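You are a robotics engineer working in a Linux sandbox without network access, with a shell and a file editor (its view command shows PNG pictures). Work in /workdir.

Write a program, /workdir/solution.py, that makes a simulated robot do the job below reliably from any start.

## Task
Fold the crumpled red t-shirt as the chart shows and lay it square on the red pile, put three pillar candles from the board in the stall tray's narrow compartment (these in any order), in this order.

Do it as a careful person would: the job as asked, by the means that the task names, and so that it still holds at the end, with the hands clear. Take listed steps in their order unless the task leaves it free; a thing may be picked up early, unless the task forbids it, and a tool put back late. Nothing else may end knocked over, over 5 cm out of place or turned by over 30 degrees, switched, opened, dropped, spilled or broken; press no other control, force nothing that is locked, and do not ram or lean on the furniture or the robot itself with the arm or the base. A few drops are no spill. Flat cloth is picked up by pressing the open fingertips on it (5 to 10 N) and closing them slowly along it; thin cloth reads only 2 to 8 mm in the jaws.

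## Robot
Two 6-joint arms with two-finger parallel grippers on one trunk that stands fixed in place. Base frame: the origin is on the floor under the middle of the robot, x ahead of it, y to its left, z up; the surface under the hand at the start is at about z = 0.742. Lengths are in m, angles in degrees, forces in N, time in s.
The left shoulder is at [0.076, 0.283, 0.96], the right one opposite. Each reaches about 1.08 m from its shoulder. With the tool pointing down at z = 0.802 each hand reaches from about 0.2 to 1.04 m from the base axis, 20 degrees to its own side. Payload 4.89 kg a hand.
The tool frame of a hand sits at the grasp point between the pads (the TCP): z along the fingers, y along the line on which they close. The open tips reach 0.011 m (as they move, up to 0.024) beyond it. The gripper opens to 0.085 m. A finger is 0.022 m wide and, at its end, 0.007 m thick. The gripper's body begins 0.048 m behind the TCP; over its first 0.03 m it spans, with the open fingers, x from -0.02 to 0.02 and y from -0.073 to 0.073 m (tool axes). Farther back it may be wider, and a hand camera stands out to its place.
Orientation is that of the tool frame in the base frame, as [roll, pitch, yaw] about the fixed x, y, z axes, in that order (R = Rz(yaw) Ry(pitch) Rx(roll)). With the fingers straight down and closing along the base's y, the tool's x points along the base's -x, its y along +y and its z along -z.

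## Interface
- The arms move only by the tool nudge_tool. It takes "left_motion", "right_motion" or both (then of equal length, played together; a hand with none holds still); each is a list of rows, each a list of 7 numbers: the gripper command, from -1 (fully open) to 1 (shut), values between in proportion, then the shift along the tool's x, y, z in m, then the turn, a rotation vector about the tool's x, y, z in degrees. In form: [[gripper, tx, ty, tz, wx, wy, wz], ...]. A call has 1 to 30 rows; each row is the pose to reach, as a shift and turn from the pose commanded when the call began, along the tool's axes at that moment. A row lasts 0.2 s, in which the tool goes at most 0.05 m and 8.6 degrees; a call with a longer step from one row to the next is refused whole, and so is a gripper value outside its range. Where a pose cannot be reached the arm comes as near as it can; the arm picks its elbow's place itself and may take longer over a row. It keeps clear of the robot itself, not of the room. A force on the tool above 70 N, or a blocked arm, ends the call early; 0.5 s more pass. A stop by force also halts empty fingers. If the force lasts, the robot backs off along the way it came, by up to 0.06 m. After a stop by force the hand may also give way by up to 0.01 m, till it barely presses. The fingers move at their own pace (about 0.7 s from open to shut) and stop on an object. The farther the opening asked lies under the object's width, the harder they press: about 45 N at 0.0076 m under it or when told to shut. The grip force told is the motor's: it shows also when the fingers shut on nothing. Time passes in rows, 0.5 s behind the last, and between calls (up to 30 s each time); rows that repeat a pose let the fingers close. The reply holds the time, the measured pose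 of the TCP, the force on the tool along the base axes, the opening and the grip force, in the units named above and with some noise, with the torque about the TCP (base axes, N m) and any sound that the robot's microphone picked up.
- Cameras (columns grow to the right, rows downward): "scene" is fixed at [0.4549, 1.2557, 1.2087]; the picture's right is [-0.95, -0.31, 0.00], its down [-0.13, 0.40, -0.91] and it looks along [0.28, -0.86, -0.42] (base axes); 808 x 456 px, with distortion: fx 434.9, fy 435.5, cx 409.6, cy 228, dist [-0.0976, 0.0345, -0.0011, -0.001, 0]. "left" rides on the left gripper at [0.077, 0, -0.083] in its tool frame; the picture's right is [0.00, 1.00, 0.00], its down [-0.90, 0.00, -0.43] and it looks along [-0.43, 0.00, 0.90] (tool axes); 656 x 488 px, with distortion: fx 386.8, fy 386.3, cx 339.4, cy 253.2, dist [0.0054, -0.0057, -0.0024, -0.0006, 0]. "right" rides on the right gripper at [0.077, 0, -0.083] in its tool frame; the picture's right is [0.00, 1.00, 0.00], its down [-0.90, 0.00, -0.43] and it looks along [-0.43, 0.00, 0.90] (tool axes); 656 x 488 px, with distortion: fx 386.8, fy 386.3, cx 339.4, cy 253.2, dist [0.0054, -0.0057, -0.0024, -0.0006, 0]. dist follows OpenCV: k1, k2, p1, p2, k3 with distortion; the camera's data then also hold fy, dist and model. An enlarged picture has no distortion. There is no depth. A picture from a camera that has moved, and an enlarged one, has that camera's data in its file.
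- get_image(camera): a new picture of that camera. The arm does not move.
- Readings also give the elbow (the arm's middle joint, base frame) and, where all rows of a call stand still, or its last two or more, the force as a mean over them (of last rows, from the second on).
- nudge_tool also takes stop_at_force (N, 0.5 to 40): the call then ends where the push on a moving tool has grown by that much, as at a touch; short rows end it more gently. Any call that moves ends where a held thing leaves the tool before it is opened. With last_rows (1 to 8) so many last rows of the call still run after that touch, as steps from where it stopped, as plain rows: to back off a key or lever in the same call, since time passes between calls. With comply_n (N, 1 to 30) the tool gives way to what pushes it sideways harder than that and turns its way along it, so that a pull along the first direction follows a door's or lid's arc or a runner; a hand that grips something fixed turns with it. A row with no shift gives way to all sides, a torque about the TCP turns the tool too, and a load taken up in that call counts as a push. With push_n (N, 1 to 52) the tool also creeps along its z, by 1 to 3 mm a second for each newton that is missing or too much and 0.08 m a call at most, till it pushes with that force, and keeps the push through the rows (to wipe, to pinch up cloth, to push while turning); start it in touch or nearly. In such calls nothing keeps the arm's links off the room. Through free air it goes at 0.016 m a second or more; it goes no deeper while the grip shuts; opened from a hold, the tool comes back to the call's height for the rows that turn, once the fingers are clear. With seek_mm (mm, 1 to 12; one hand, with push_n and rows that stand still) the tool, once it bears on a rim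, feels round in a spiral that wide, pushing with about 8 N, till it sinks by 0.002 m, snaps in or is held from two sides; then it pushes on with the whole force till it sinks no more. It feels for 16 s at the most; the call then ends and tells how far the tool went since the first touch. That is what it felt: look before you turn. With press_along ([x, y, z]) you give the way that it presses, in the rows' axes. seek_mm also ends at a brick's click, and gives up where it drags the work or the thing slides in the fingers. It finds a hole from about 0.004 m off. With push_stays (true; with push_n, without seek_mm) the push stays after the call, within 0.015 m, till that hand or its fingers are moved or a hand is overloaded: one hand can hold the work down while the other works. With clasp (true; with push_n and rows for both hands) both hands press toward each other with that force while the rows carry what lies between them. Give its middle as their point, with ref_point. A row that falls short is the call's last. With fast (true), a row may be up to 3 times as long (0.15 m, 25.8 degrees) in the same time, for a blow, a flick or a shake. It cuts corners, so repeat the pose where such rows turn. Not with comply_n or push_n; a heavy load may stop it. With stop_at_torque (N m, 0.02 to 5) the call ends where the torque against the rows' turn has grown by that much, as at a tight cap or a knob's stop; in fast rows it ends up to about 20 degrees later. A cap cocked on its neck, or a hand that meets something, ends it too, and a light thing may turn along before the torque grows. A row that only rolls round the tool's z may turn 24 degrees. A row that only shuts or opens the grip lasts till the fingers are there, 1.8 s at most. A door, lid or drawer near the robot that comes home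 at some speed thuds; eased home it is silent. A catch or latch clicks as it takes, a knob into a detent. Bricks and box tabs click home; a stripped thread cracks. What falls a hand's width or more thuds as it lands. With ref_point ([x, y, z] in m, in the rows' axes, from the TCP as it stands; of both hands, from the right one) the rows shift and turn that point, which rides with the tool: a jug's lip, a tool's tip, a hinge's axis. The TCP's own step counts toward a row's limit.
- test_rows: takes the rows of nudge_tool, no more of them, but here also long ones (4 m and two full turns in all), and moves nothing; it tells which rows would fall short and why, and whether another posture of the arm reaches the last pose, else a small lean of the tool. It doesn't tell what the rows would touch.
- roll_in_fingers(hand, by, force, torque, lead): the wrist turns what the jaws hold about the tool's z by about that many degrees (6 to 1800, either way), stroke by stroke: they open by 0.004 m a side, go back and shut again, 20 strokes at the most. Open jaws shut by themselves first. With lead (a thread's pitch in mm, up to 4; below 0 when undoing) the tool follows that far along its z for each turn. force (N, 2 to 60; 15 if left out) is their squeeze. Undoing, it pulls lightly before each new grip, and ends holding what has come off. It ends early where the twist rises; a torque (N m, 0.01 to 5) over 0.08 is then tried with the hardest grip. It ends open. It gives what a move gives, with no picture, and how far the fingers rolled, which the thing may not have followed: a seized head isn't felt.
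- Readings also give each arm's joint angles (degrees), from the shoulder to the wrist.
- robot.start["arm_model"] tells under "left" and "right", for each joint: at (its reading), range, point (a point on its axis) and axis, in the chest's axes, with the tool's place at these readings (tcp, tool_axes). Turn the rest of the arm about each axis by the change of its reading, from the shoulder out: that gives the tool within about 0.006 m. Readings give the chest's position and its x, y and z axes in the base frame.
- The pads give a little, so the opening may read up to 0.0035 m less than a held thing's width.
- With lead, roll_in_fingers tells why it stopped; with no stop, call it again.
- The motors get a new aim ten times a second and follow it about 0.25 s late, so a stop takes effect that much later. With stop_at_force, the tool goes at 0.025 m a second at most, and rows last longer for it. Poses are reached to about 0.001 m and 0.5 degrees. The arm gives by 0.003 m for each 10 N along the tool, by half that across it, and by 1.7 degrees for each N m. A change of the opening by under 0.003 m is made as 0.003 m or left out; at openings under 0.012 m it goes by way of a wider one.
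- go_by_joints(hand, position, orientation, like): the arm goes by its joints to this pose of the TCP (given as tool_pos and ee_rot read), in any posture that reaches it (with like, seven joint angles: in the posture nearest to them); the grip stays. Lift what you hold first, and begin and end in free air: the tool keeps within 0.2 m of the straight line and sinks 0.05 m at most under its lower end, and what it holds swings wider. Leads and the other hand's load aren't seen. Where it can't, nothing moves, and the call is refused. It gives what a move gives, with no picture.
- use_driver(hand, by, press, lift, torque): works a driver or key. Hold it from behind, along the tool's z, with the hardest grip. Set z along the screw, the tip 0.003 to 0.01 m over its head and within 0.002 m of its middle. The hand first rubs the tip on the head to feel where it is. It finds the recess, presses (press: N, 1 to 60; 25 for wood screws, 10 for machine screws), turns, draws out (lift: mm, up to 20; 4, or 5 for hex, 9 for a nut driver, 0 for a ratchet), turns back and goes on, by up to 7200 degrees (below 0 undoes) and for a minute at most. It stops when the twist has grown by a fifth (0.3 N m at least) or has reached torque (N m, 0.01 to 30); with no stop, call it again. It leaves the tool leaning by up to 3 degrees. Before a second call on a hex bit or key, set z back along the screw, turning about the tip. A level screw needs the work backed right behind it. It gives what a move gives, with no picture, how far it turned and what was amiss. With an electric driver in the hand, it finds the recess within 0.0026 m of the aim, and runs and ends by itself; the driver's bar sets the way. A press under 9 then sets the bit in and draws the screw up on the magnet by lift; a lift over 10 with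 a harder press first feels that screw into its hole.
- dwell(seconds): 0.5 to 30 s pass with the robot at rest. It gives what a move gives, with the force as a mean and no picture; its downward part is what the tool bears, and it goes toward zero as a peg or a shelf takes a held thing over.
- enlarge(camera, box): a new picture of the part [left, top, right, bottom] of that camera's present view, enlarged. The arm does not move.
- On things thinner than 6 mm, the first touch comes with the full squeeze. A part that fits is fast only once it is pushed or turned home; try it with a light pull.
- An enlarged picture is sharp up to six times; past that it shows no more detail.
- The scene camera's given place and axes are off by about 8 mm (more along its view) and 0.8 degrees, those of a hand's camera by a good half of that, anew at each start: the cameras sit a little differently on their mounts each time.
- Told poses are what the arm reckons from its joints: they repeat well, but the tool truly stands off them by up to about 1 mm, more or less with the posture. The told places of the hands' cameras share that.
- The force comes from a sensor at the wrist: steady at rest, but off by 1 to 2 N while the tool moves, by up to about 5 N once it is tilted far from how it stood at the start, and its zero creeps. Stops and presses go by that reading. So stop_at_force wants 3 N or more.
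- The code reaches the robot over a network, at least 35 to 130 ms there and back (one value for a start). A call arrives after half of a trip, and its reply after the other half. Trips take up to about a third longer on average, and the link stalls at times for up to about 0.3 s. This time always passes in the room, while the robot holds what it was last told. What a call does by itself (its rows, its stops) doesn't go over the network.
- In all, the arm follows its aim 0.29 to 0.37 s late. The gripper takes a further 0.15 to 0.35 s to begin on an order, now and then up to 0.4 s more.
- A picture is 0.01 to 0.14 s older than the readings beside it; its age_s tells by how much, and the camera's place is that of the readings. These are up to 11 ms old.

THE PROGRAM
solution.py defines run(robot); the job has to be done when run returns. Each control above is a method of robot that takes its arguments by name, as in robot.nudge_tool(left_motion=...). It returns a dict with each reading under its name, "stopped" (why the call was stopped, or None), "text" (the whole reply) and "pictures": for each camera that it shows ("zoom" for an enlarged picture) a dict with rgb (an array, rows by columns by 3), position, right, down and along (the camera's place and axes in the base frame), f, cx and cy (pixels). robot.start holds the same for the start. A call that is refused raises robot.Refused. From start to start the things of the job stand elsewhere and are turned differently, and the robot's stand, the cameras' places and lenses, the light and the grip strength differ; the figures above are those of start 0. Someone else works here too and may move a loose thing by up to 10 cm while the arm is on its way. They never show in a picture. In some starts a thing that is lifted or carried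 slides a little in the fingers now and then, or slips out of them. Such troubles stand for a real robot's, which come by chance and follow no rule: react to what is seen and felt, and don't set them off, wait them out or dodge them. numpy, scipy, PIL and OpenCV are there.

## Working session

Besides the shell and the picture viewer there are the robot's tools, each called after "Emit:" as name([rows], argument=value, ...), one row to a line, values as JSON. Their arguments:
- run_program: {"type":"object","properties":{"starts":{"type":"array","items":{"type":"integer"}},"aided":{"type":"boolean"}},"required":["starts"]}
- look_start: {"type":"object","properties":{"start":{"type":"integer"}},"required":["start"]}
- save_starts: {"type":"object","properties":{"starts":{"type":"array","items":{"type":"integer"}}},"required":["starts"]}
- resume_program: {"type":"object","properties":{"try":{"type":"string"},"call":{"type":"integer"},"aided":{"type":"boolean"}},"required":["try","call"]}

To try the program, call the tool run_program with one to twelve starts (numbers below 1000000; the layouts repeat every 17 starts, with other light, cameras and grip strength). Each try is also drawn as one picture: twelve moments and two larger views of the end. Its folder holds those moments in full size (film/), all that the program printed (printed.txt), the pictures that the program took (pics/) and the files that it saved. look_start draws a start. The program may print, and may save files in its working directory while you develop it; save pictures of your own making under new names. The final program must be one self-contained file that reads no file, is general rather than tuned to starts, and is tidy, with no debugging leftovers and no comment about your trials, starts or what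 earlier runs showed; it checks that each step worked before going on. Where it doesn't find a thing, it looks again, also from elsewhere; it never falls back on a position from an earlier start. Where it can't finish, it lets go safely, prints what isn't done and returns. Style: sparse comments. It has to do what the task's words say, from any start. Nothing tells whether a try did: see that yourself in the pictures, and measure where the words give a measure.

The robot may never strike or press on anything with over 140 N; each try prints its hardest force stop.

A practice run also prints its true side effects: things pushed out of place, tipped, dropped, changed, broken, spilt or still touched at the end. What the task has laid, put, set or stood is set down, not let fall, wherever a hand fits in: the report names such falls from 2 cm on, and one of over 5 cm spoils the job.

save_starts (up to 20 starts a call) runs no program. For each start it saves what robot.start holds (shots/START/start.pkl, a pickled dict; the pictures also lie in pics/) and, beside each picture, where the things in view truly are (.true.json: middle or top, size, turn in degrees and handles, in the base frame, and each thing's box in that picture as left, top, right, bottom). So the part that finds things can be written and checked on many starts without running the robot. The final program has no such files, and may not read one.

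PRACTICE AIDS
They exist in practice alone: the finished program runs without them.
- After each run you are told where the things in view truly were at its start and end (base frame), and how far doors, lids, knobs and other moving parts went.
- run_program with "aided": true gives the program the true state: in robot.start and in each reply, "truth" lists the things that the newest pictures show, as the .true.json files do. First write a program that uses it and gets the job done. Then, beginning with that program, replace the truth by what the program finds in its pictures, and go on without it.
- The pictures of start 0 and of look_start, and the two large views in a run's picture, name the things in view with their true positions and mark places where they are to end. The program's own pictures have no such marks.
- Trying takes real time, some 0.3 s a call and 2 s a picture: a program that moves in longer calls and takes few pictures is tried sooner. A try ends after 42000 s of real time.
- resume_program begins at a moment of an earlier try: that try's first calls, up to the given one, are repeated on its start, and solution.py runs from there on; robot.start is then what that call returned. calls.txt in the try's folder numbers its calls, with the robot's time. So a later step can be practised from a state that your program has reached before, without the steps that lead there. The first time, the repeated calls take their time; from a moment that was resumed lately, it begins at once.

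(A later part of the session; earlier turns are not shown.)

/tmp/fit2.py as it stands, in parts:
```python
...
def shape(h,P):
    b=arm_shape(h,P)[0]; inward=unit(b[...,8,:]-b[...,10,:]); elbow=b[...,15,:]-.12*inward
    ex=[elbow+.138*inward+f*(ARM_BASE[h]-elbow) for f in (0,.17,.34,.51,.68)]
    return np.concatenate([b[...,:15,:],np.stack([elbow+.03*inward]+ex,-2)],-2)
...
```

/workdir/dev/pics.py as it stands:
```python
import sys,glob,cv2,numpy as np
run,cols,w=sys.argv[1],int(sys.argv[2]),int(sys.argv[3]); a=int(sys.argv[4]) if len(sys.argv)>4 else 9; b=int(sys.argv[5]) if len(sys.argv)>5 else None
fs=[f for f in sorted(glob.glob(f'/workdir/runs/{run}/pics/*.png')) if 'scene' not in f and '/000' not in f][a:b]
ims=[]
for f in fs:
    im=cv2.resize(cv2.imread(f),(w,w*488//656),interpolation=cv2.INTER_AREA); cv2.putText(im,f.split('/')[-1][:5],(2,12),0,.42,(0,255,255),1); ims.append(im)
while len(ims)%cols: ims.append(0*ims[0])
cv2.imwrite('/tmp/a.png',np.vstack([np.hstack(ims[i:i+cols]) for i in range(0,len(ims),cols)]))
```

View /tmp/b382.png

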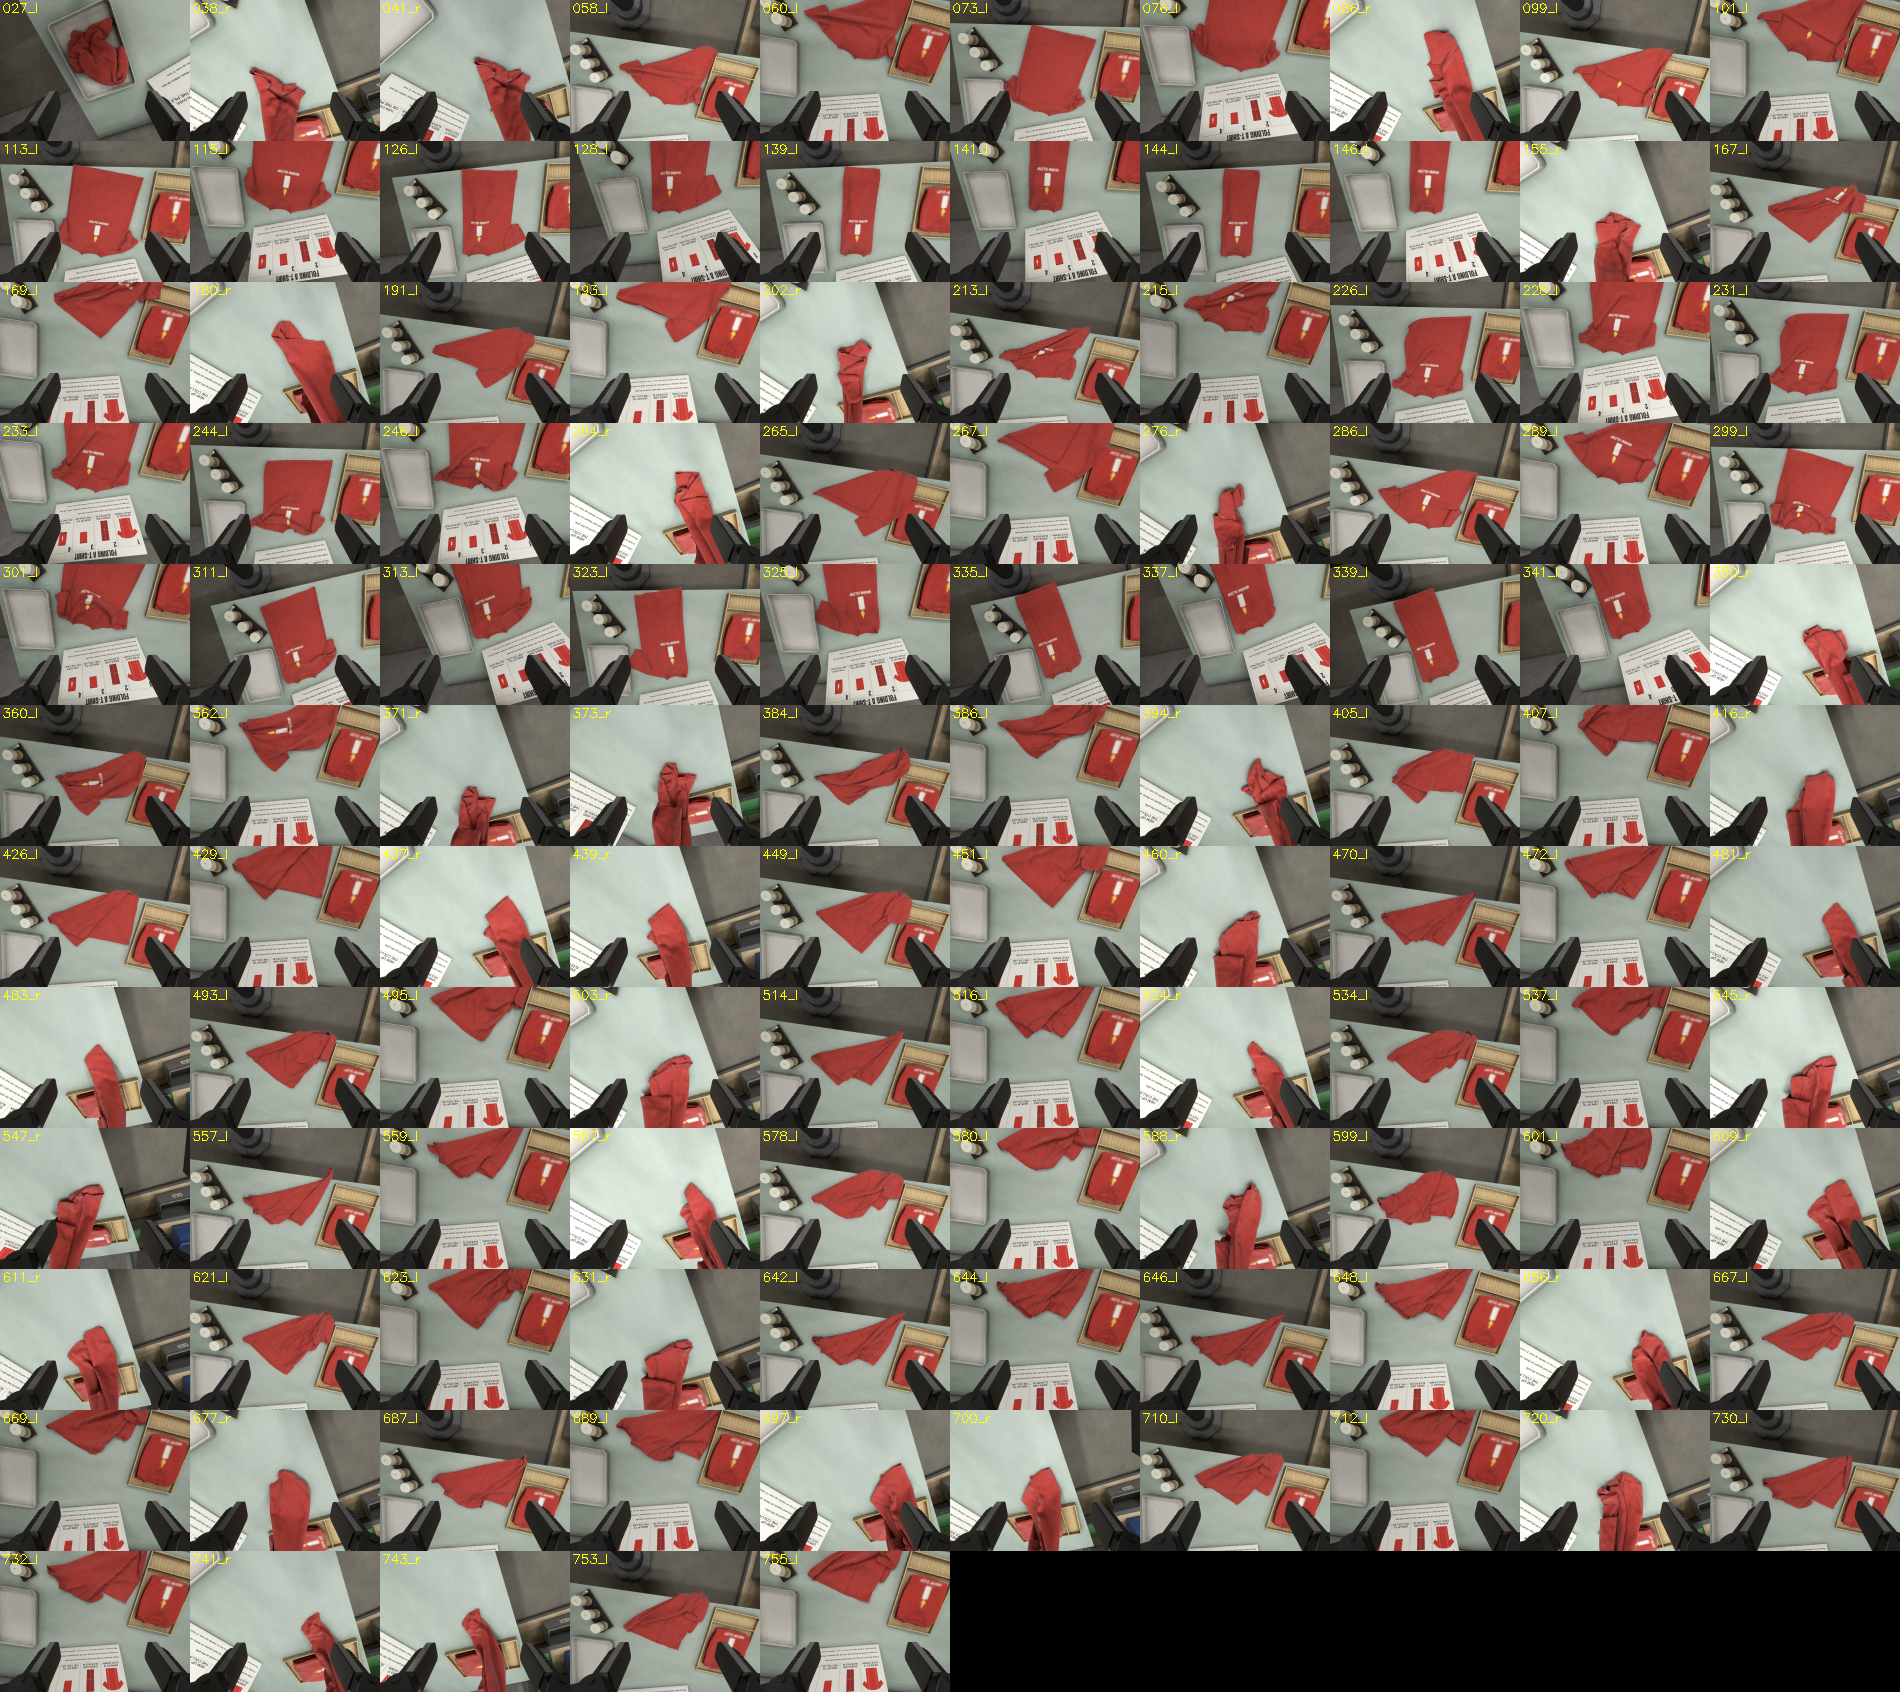

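View /workdir/runs/083_start382/film.png

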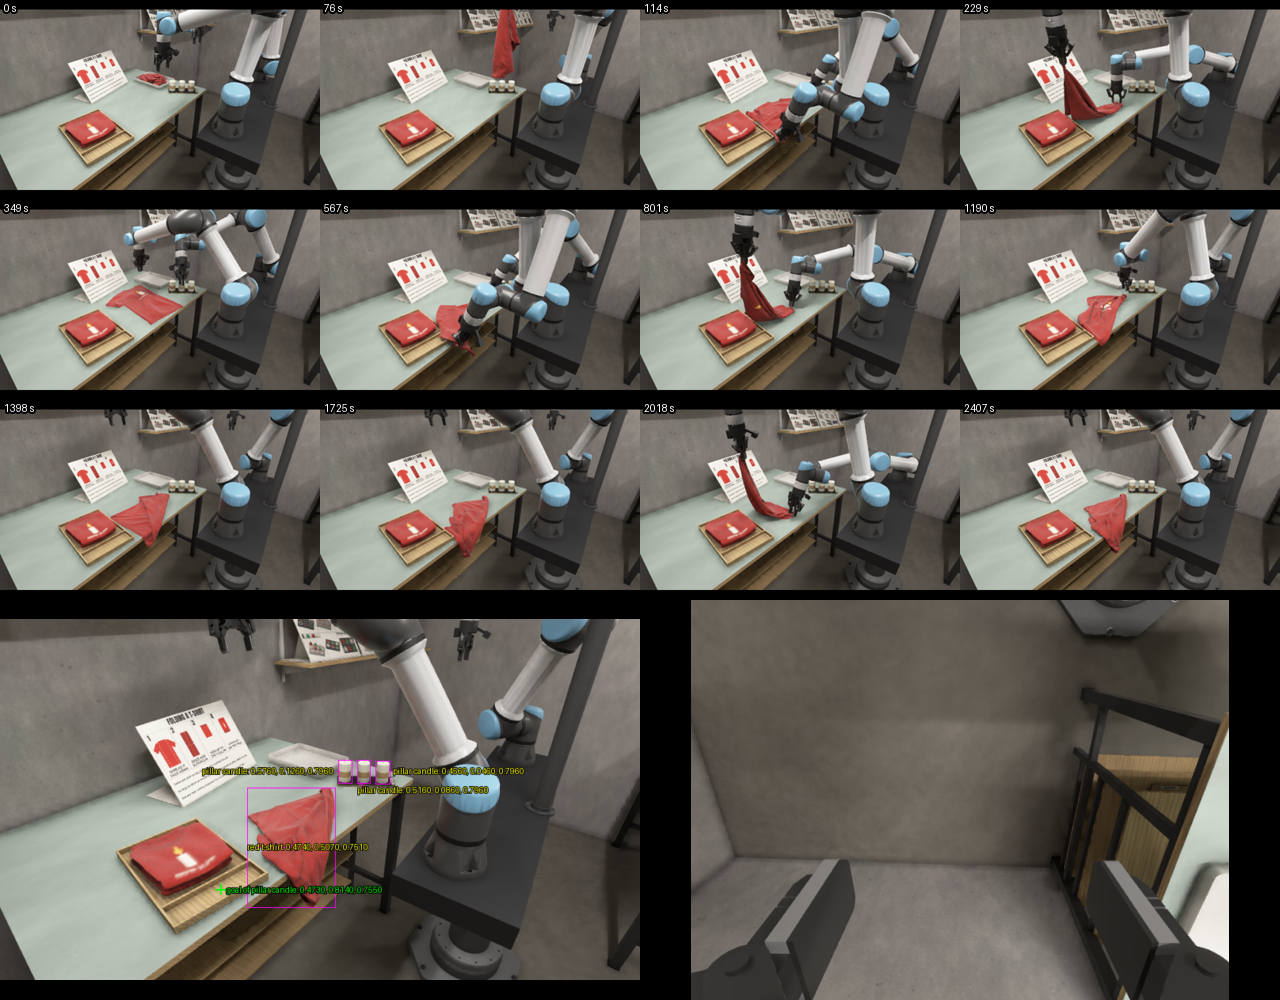

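```bash
cd /workdir && for s in 371 375 376 379; do python3 dev/pics.py 083_start$s 12 160 9 && cp /tmp/a.png /tmp/b$s.png; done; python3 -c "
import cv2,numpy as np
def tag(s):
    im=cv2.imread(f'/tmp/b{s}.png'); bar=np.zeros((22,im.shape[1],3),np.uint8); cv2.putText(bar,str(s),(4,17),0,.6,(255,255,255),2); return np.vstack([bar,im])
cv2.imwrite('/tmp/c1.png',np.vstack([tag(371),tag(375)])); cv2.imwrite('/tmp/c2.png',np.vstack([tag(376),tag(379)]))
"; cmp solution.py runs/083_start391/solution.py && echo same; python3 -m py_compile solution.py && echo compiles; grep -n -E "open\(|imread|imwrite|pickle|truth" solution.py
```

```text
same
compiles
```

View /tmp/c1.png

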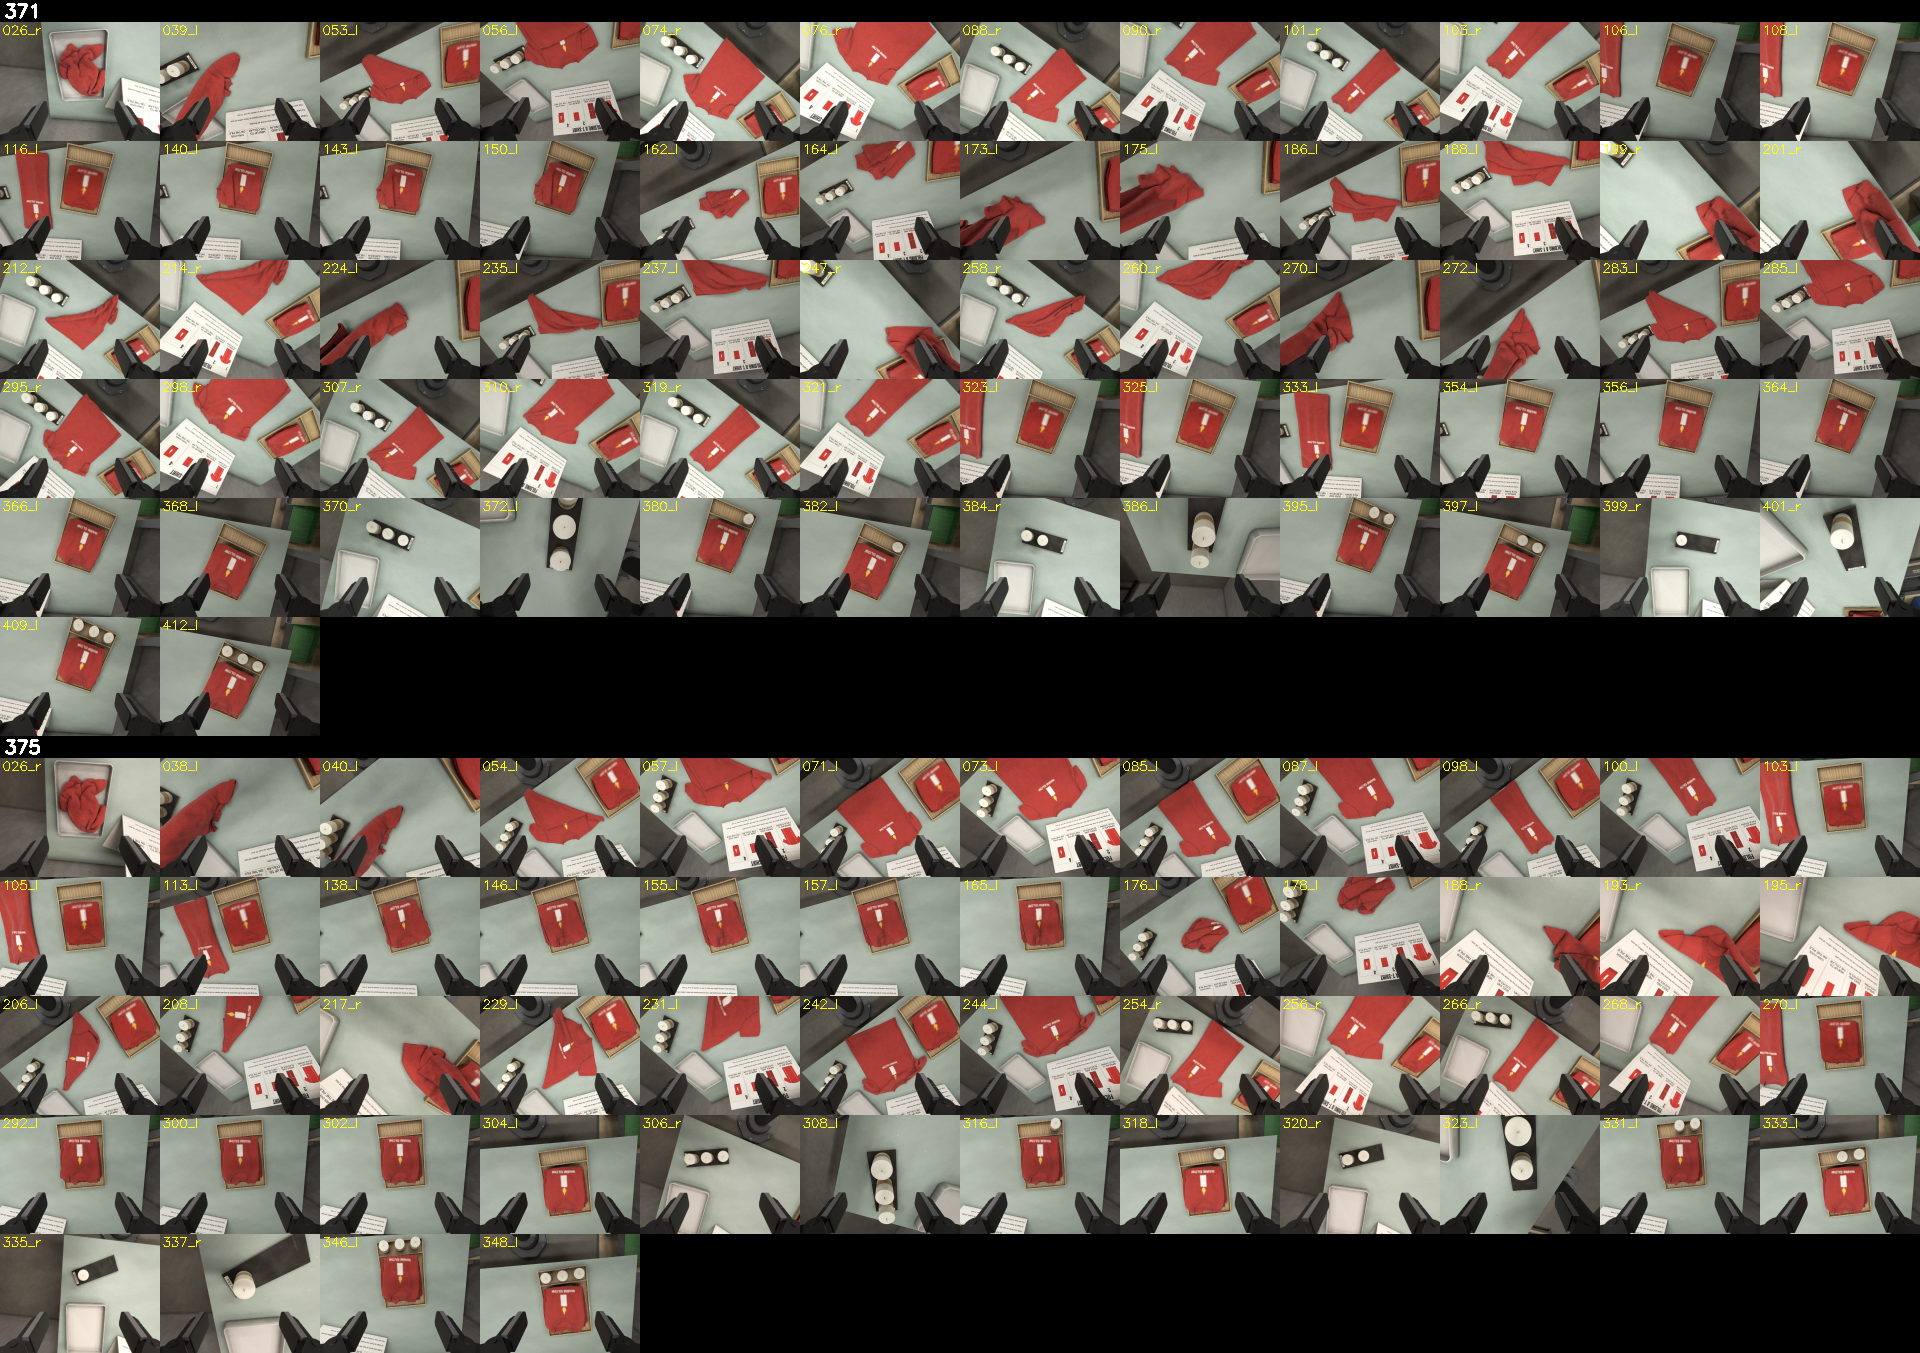

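View /tmp/c2.png

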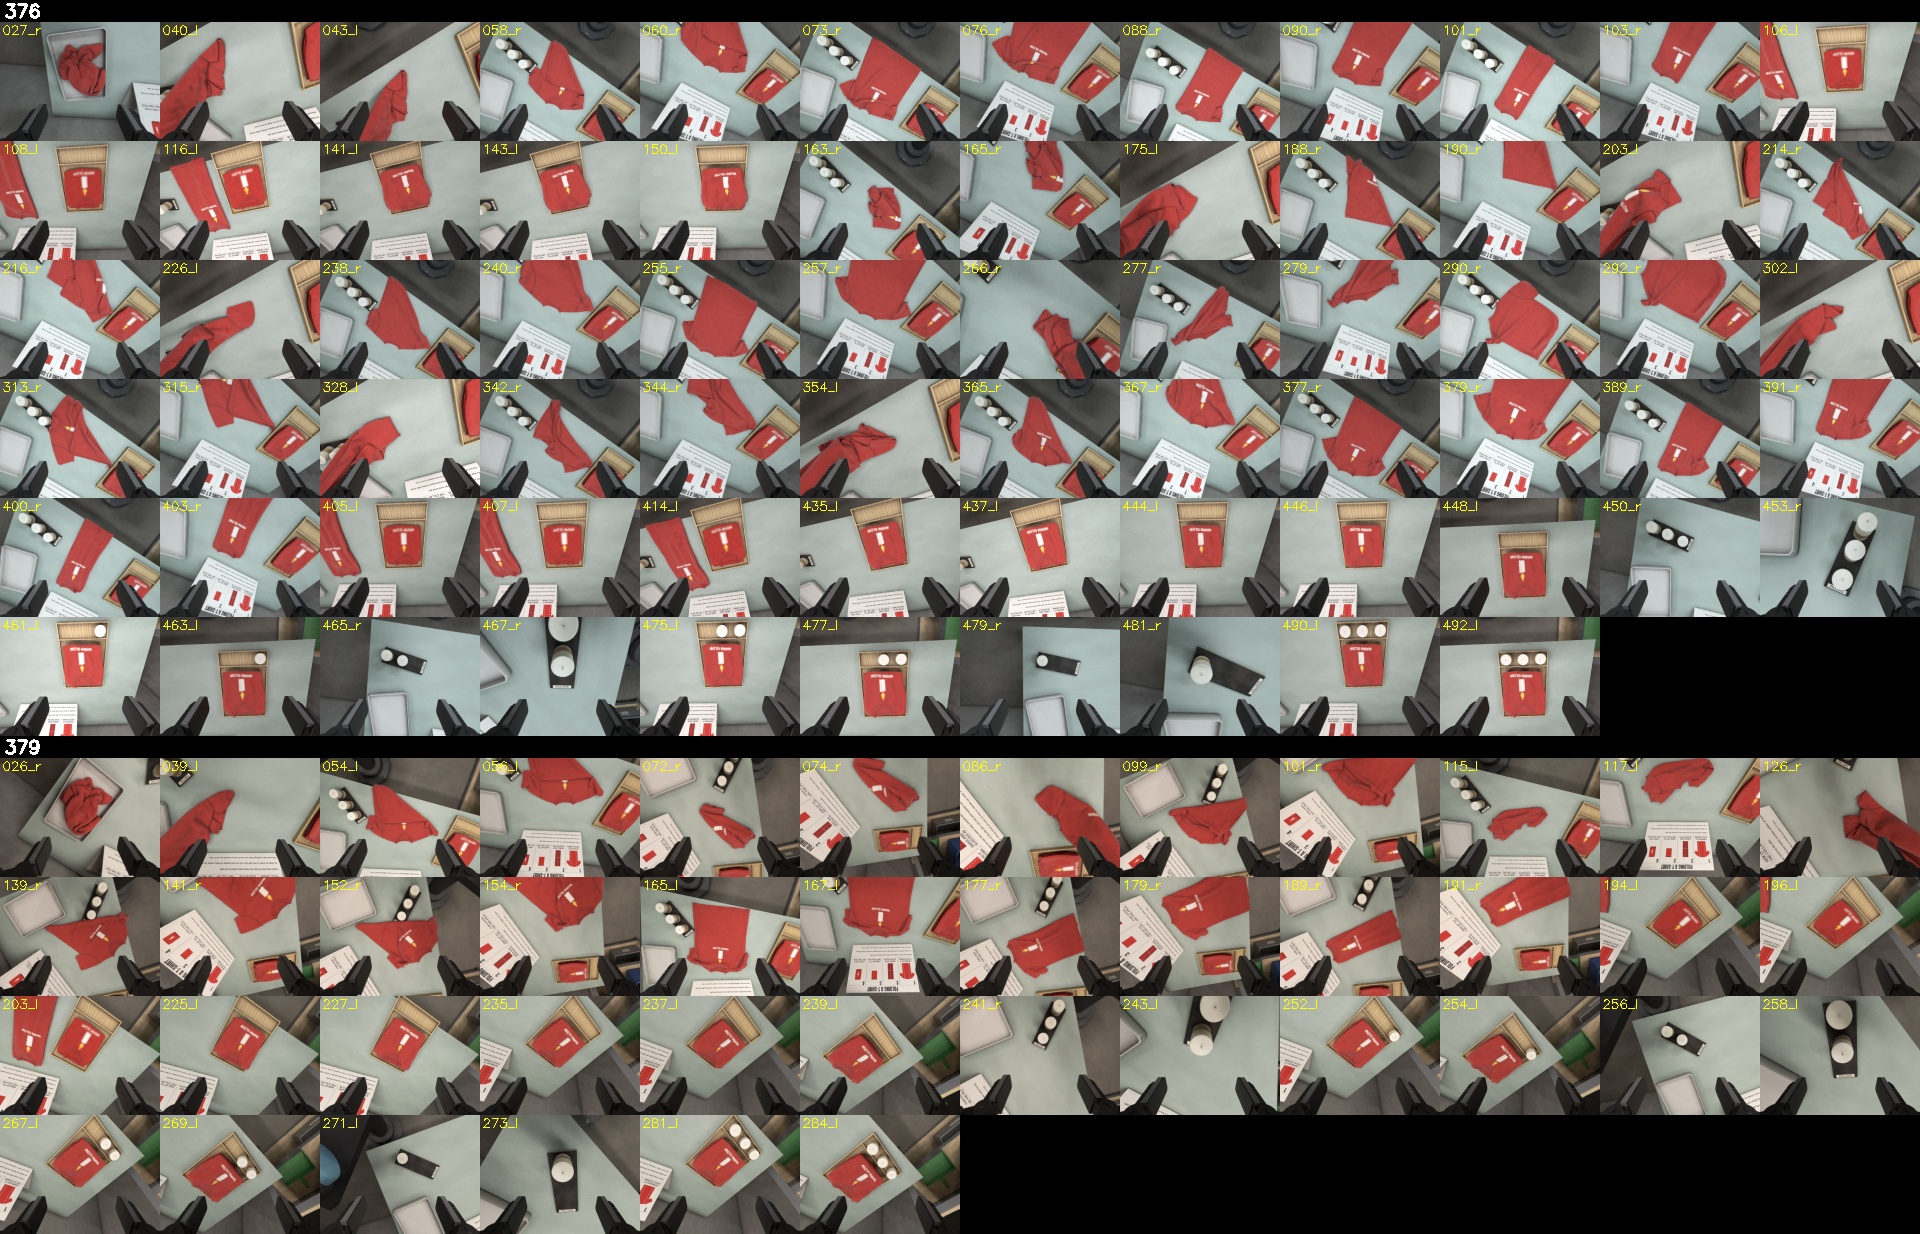

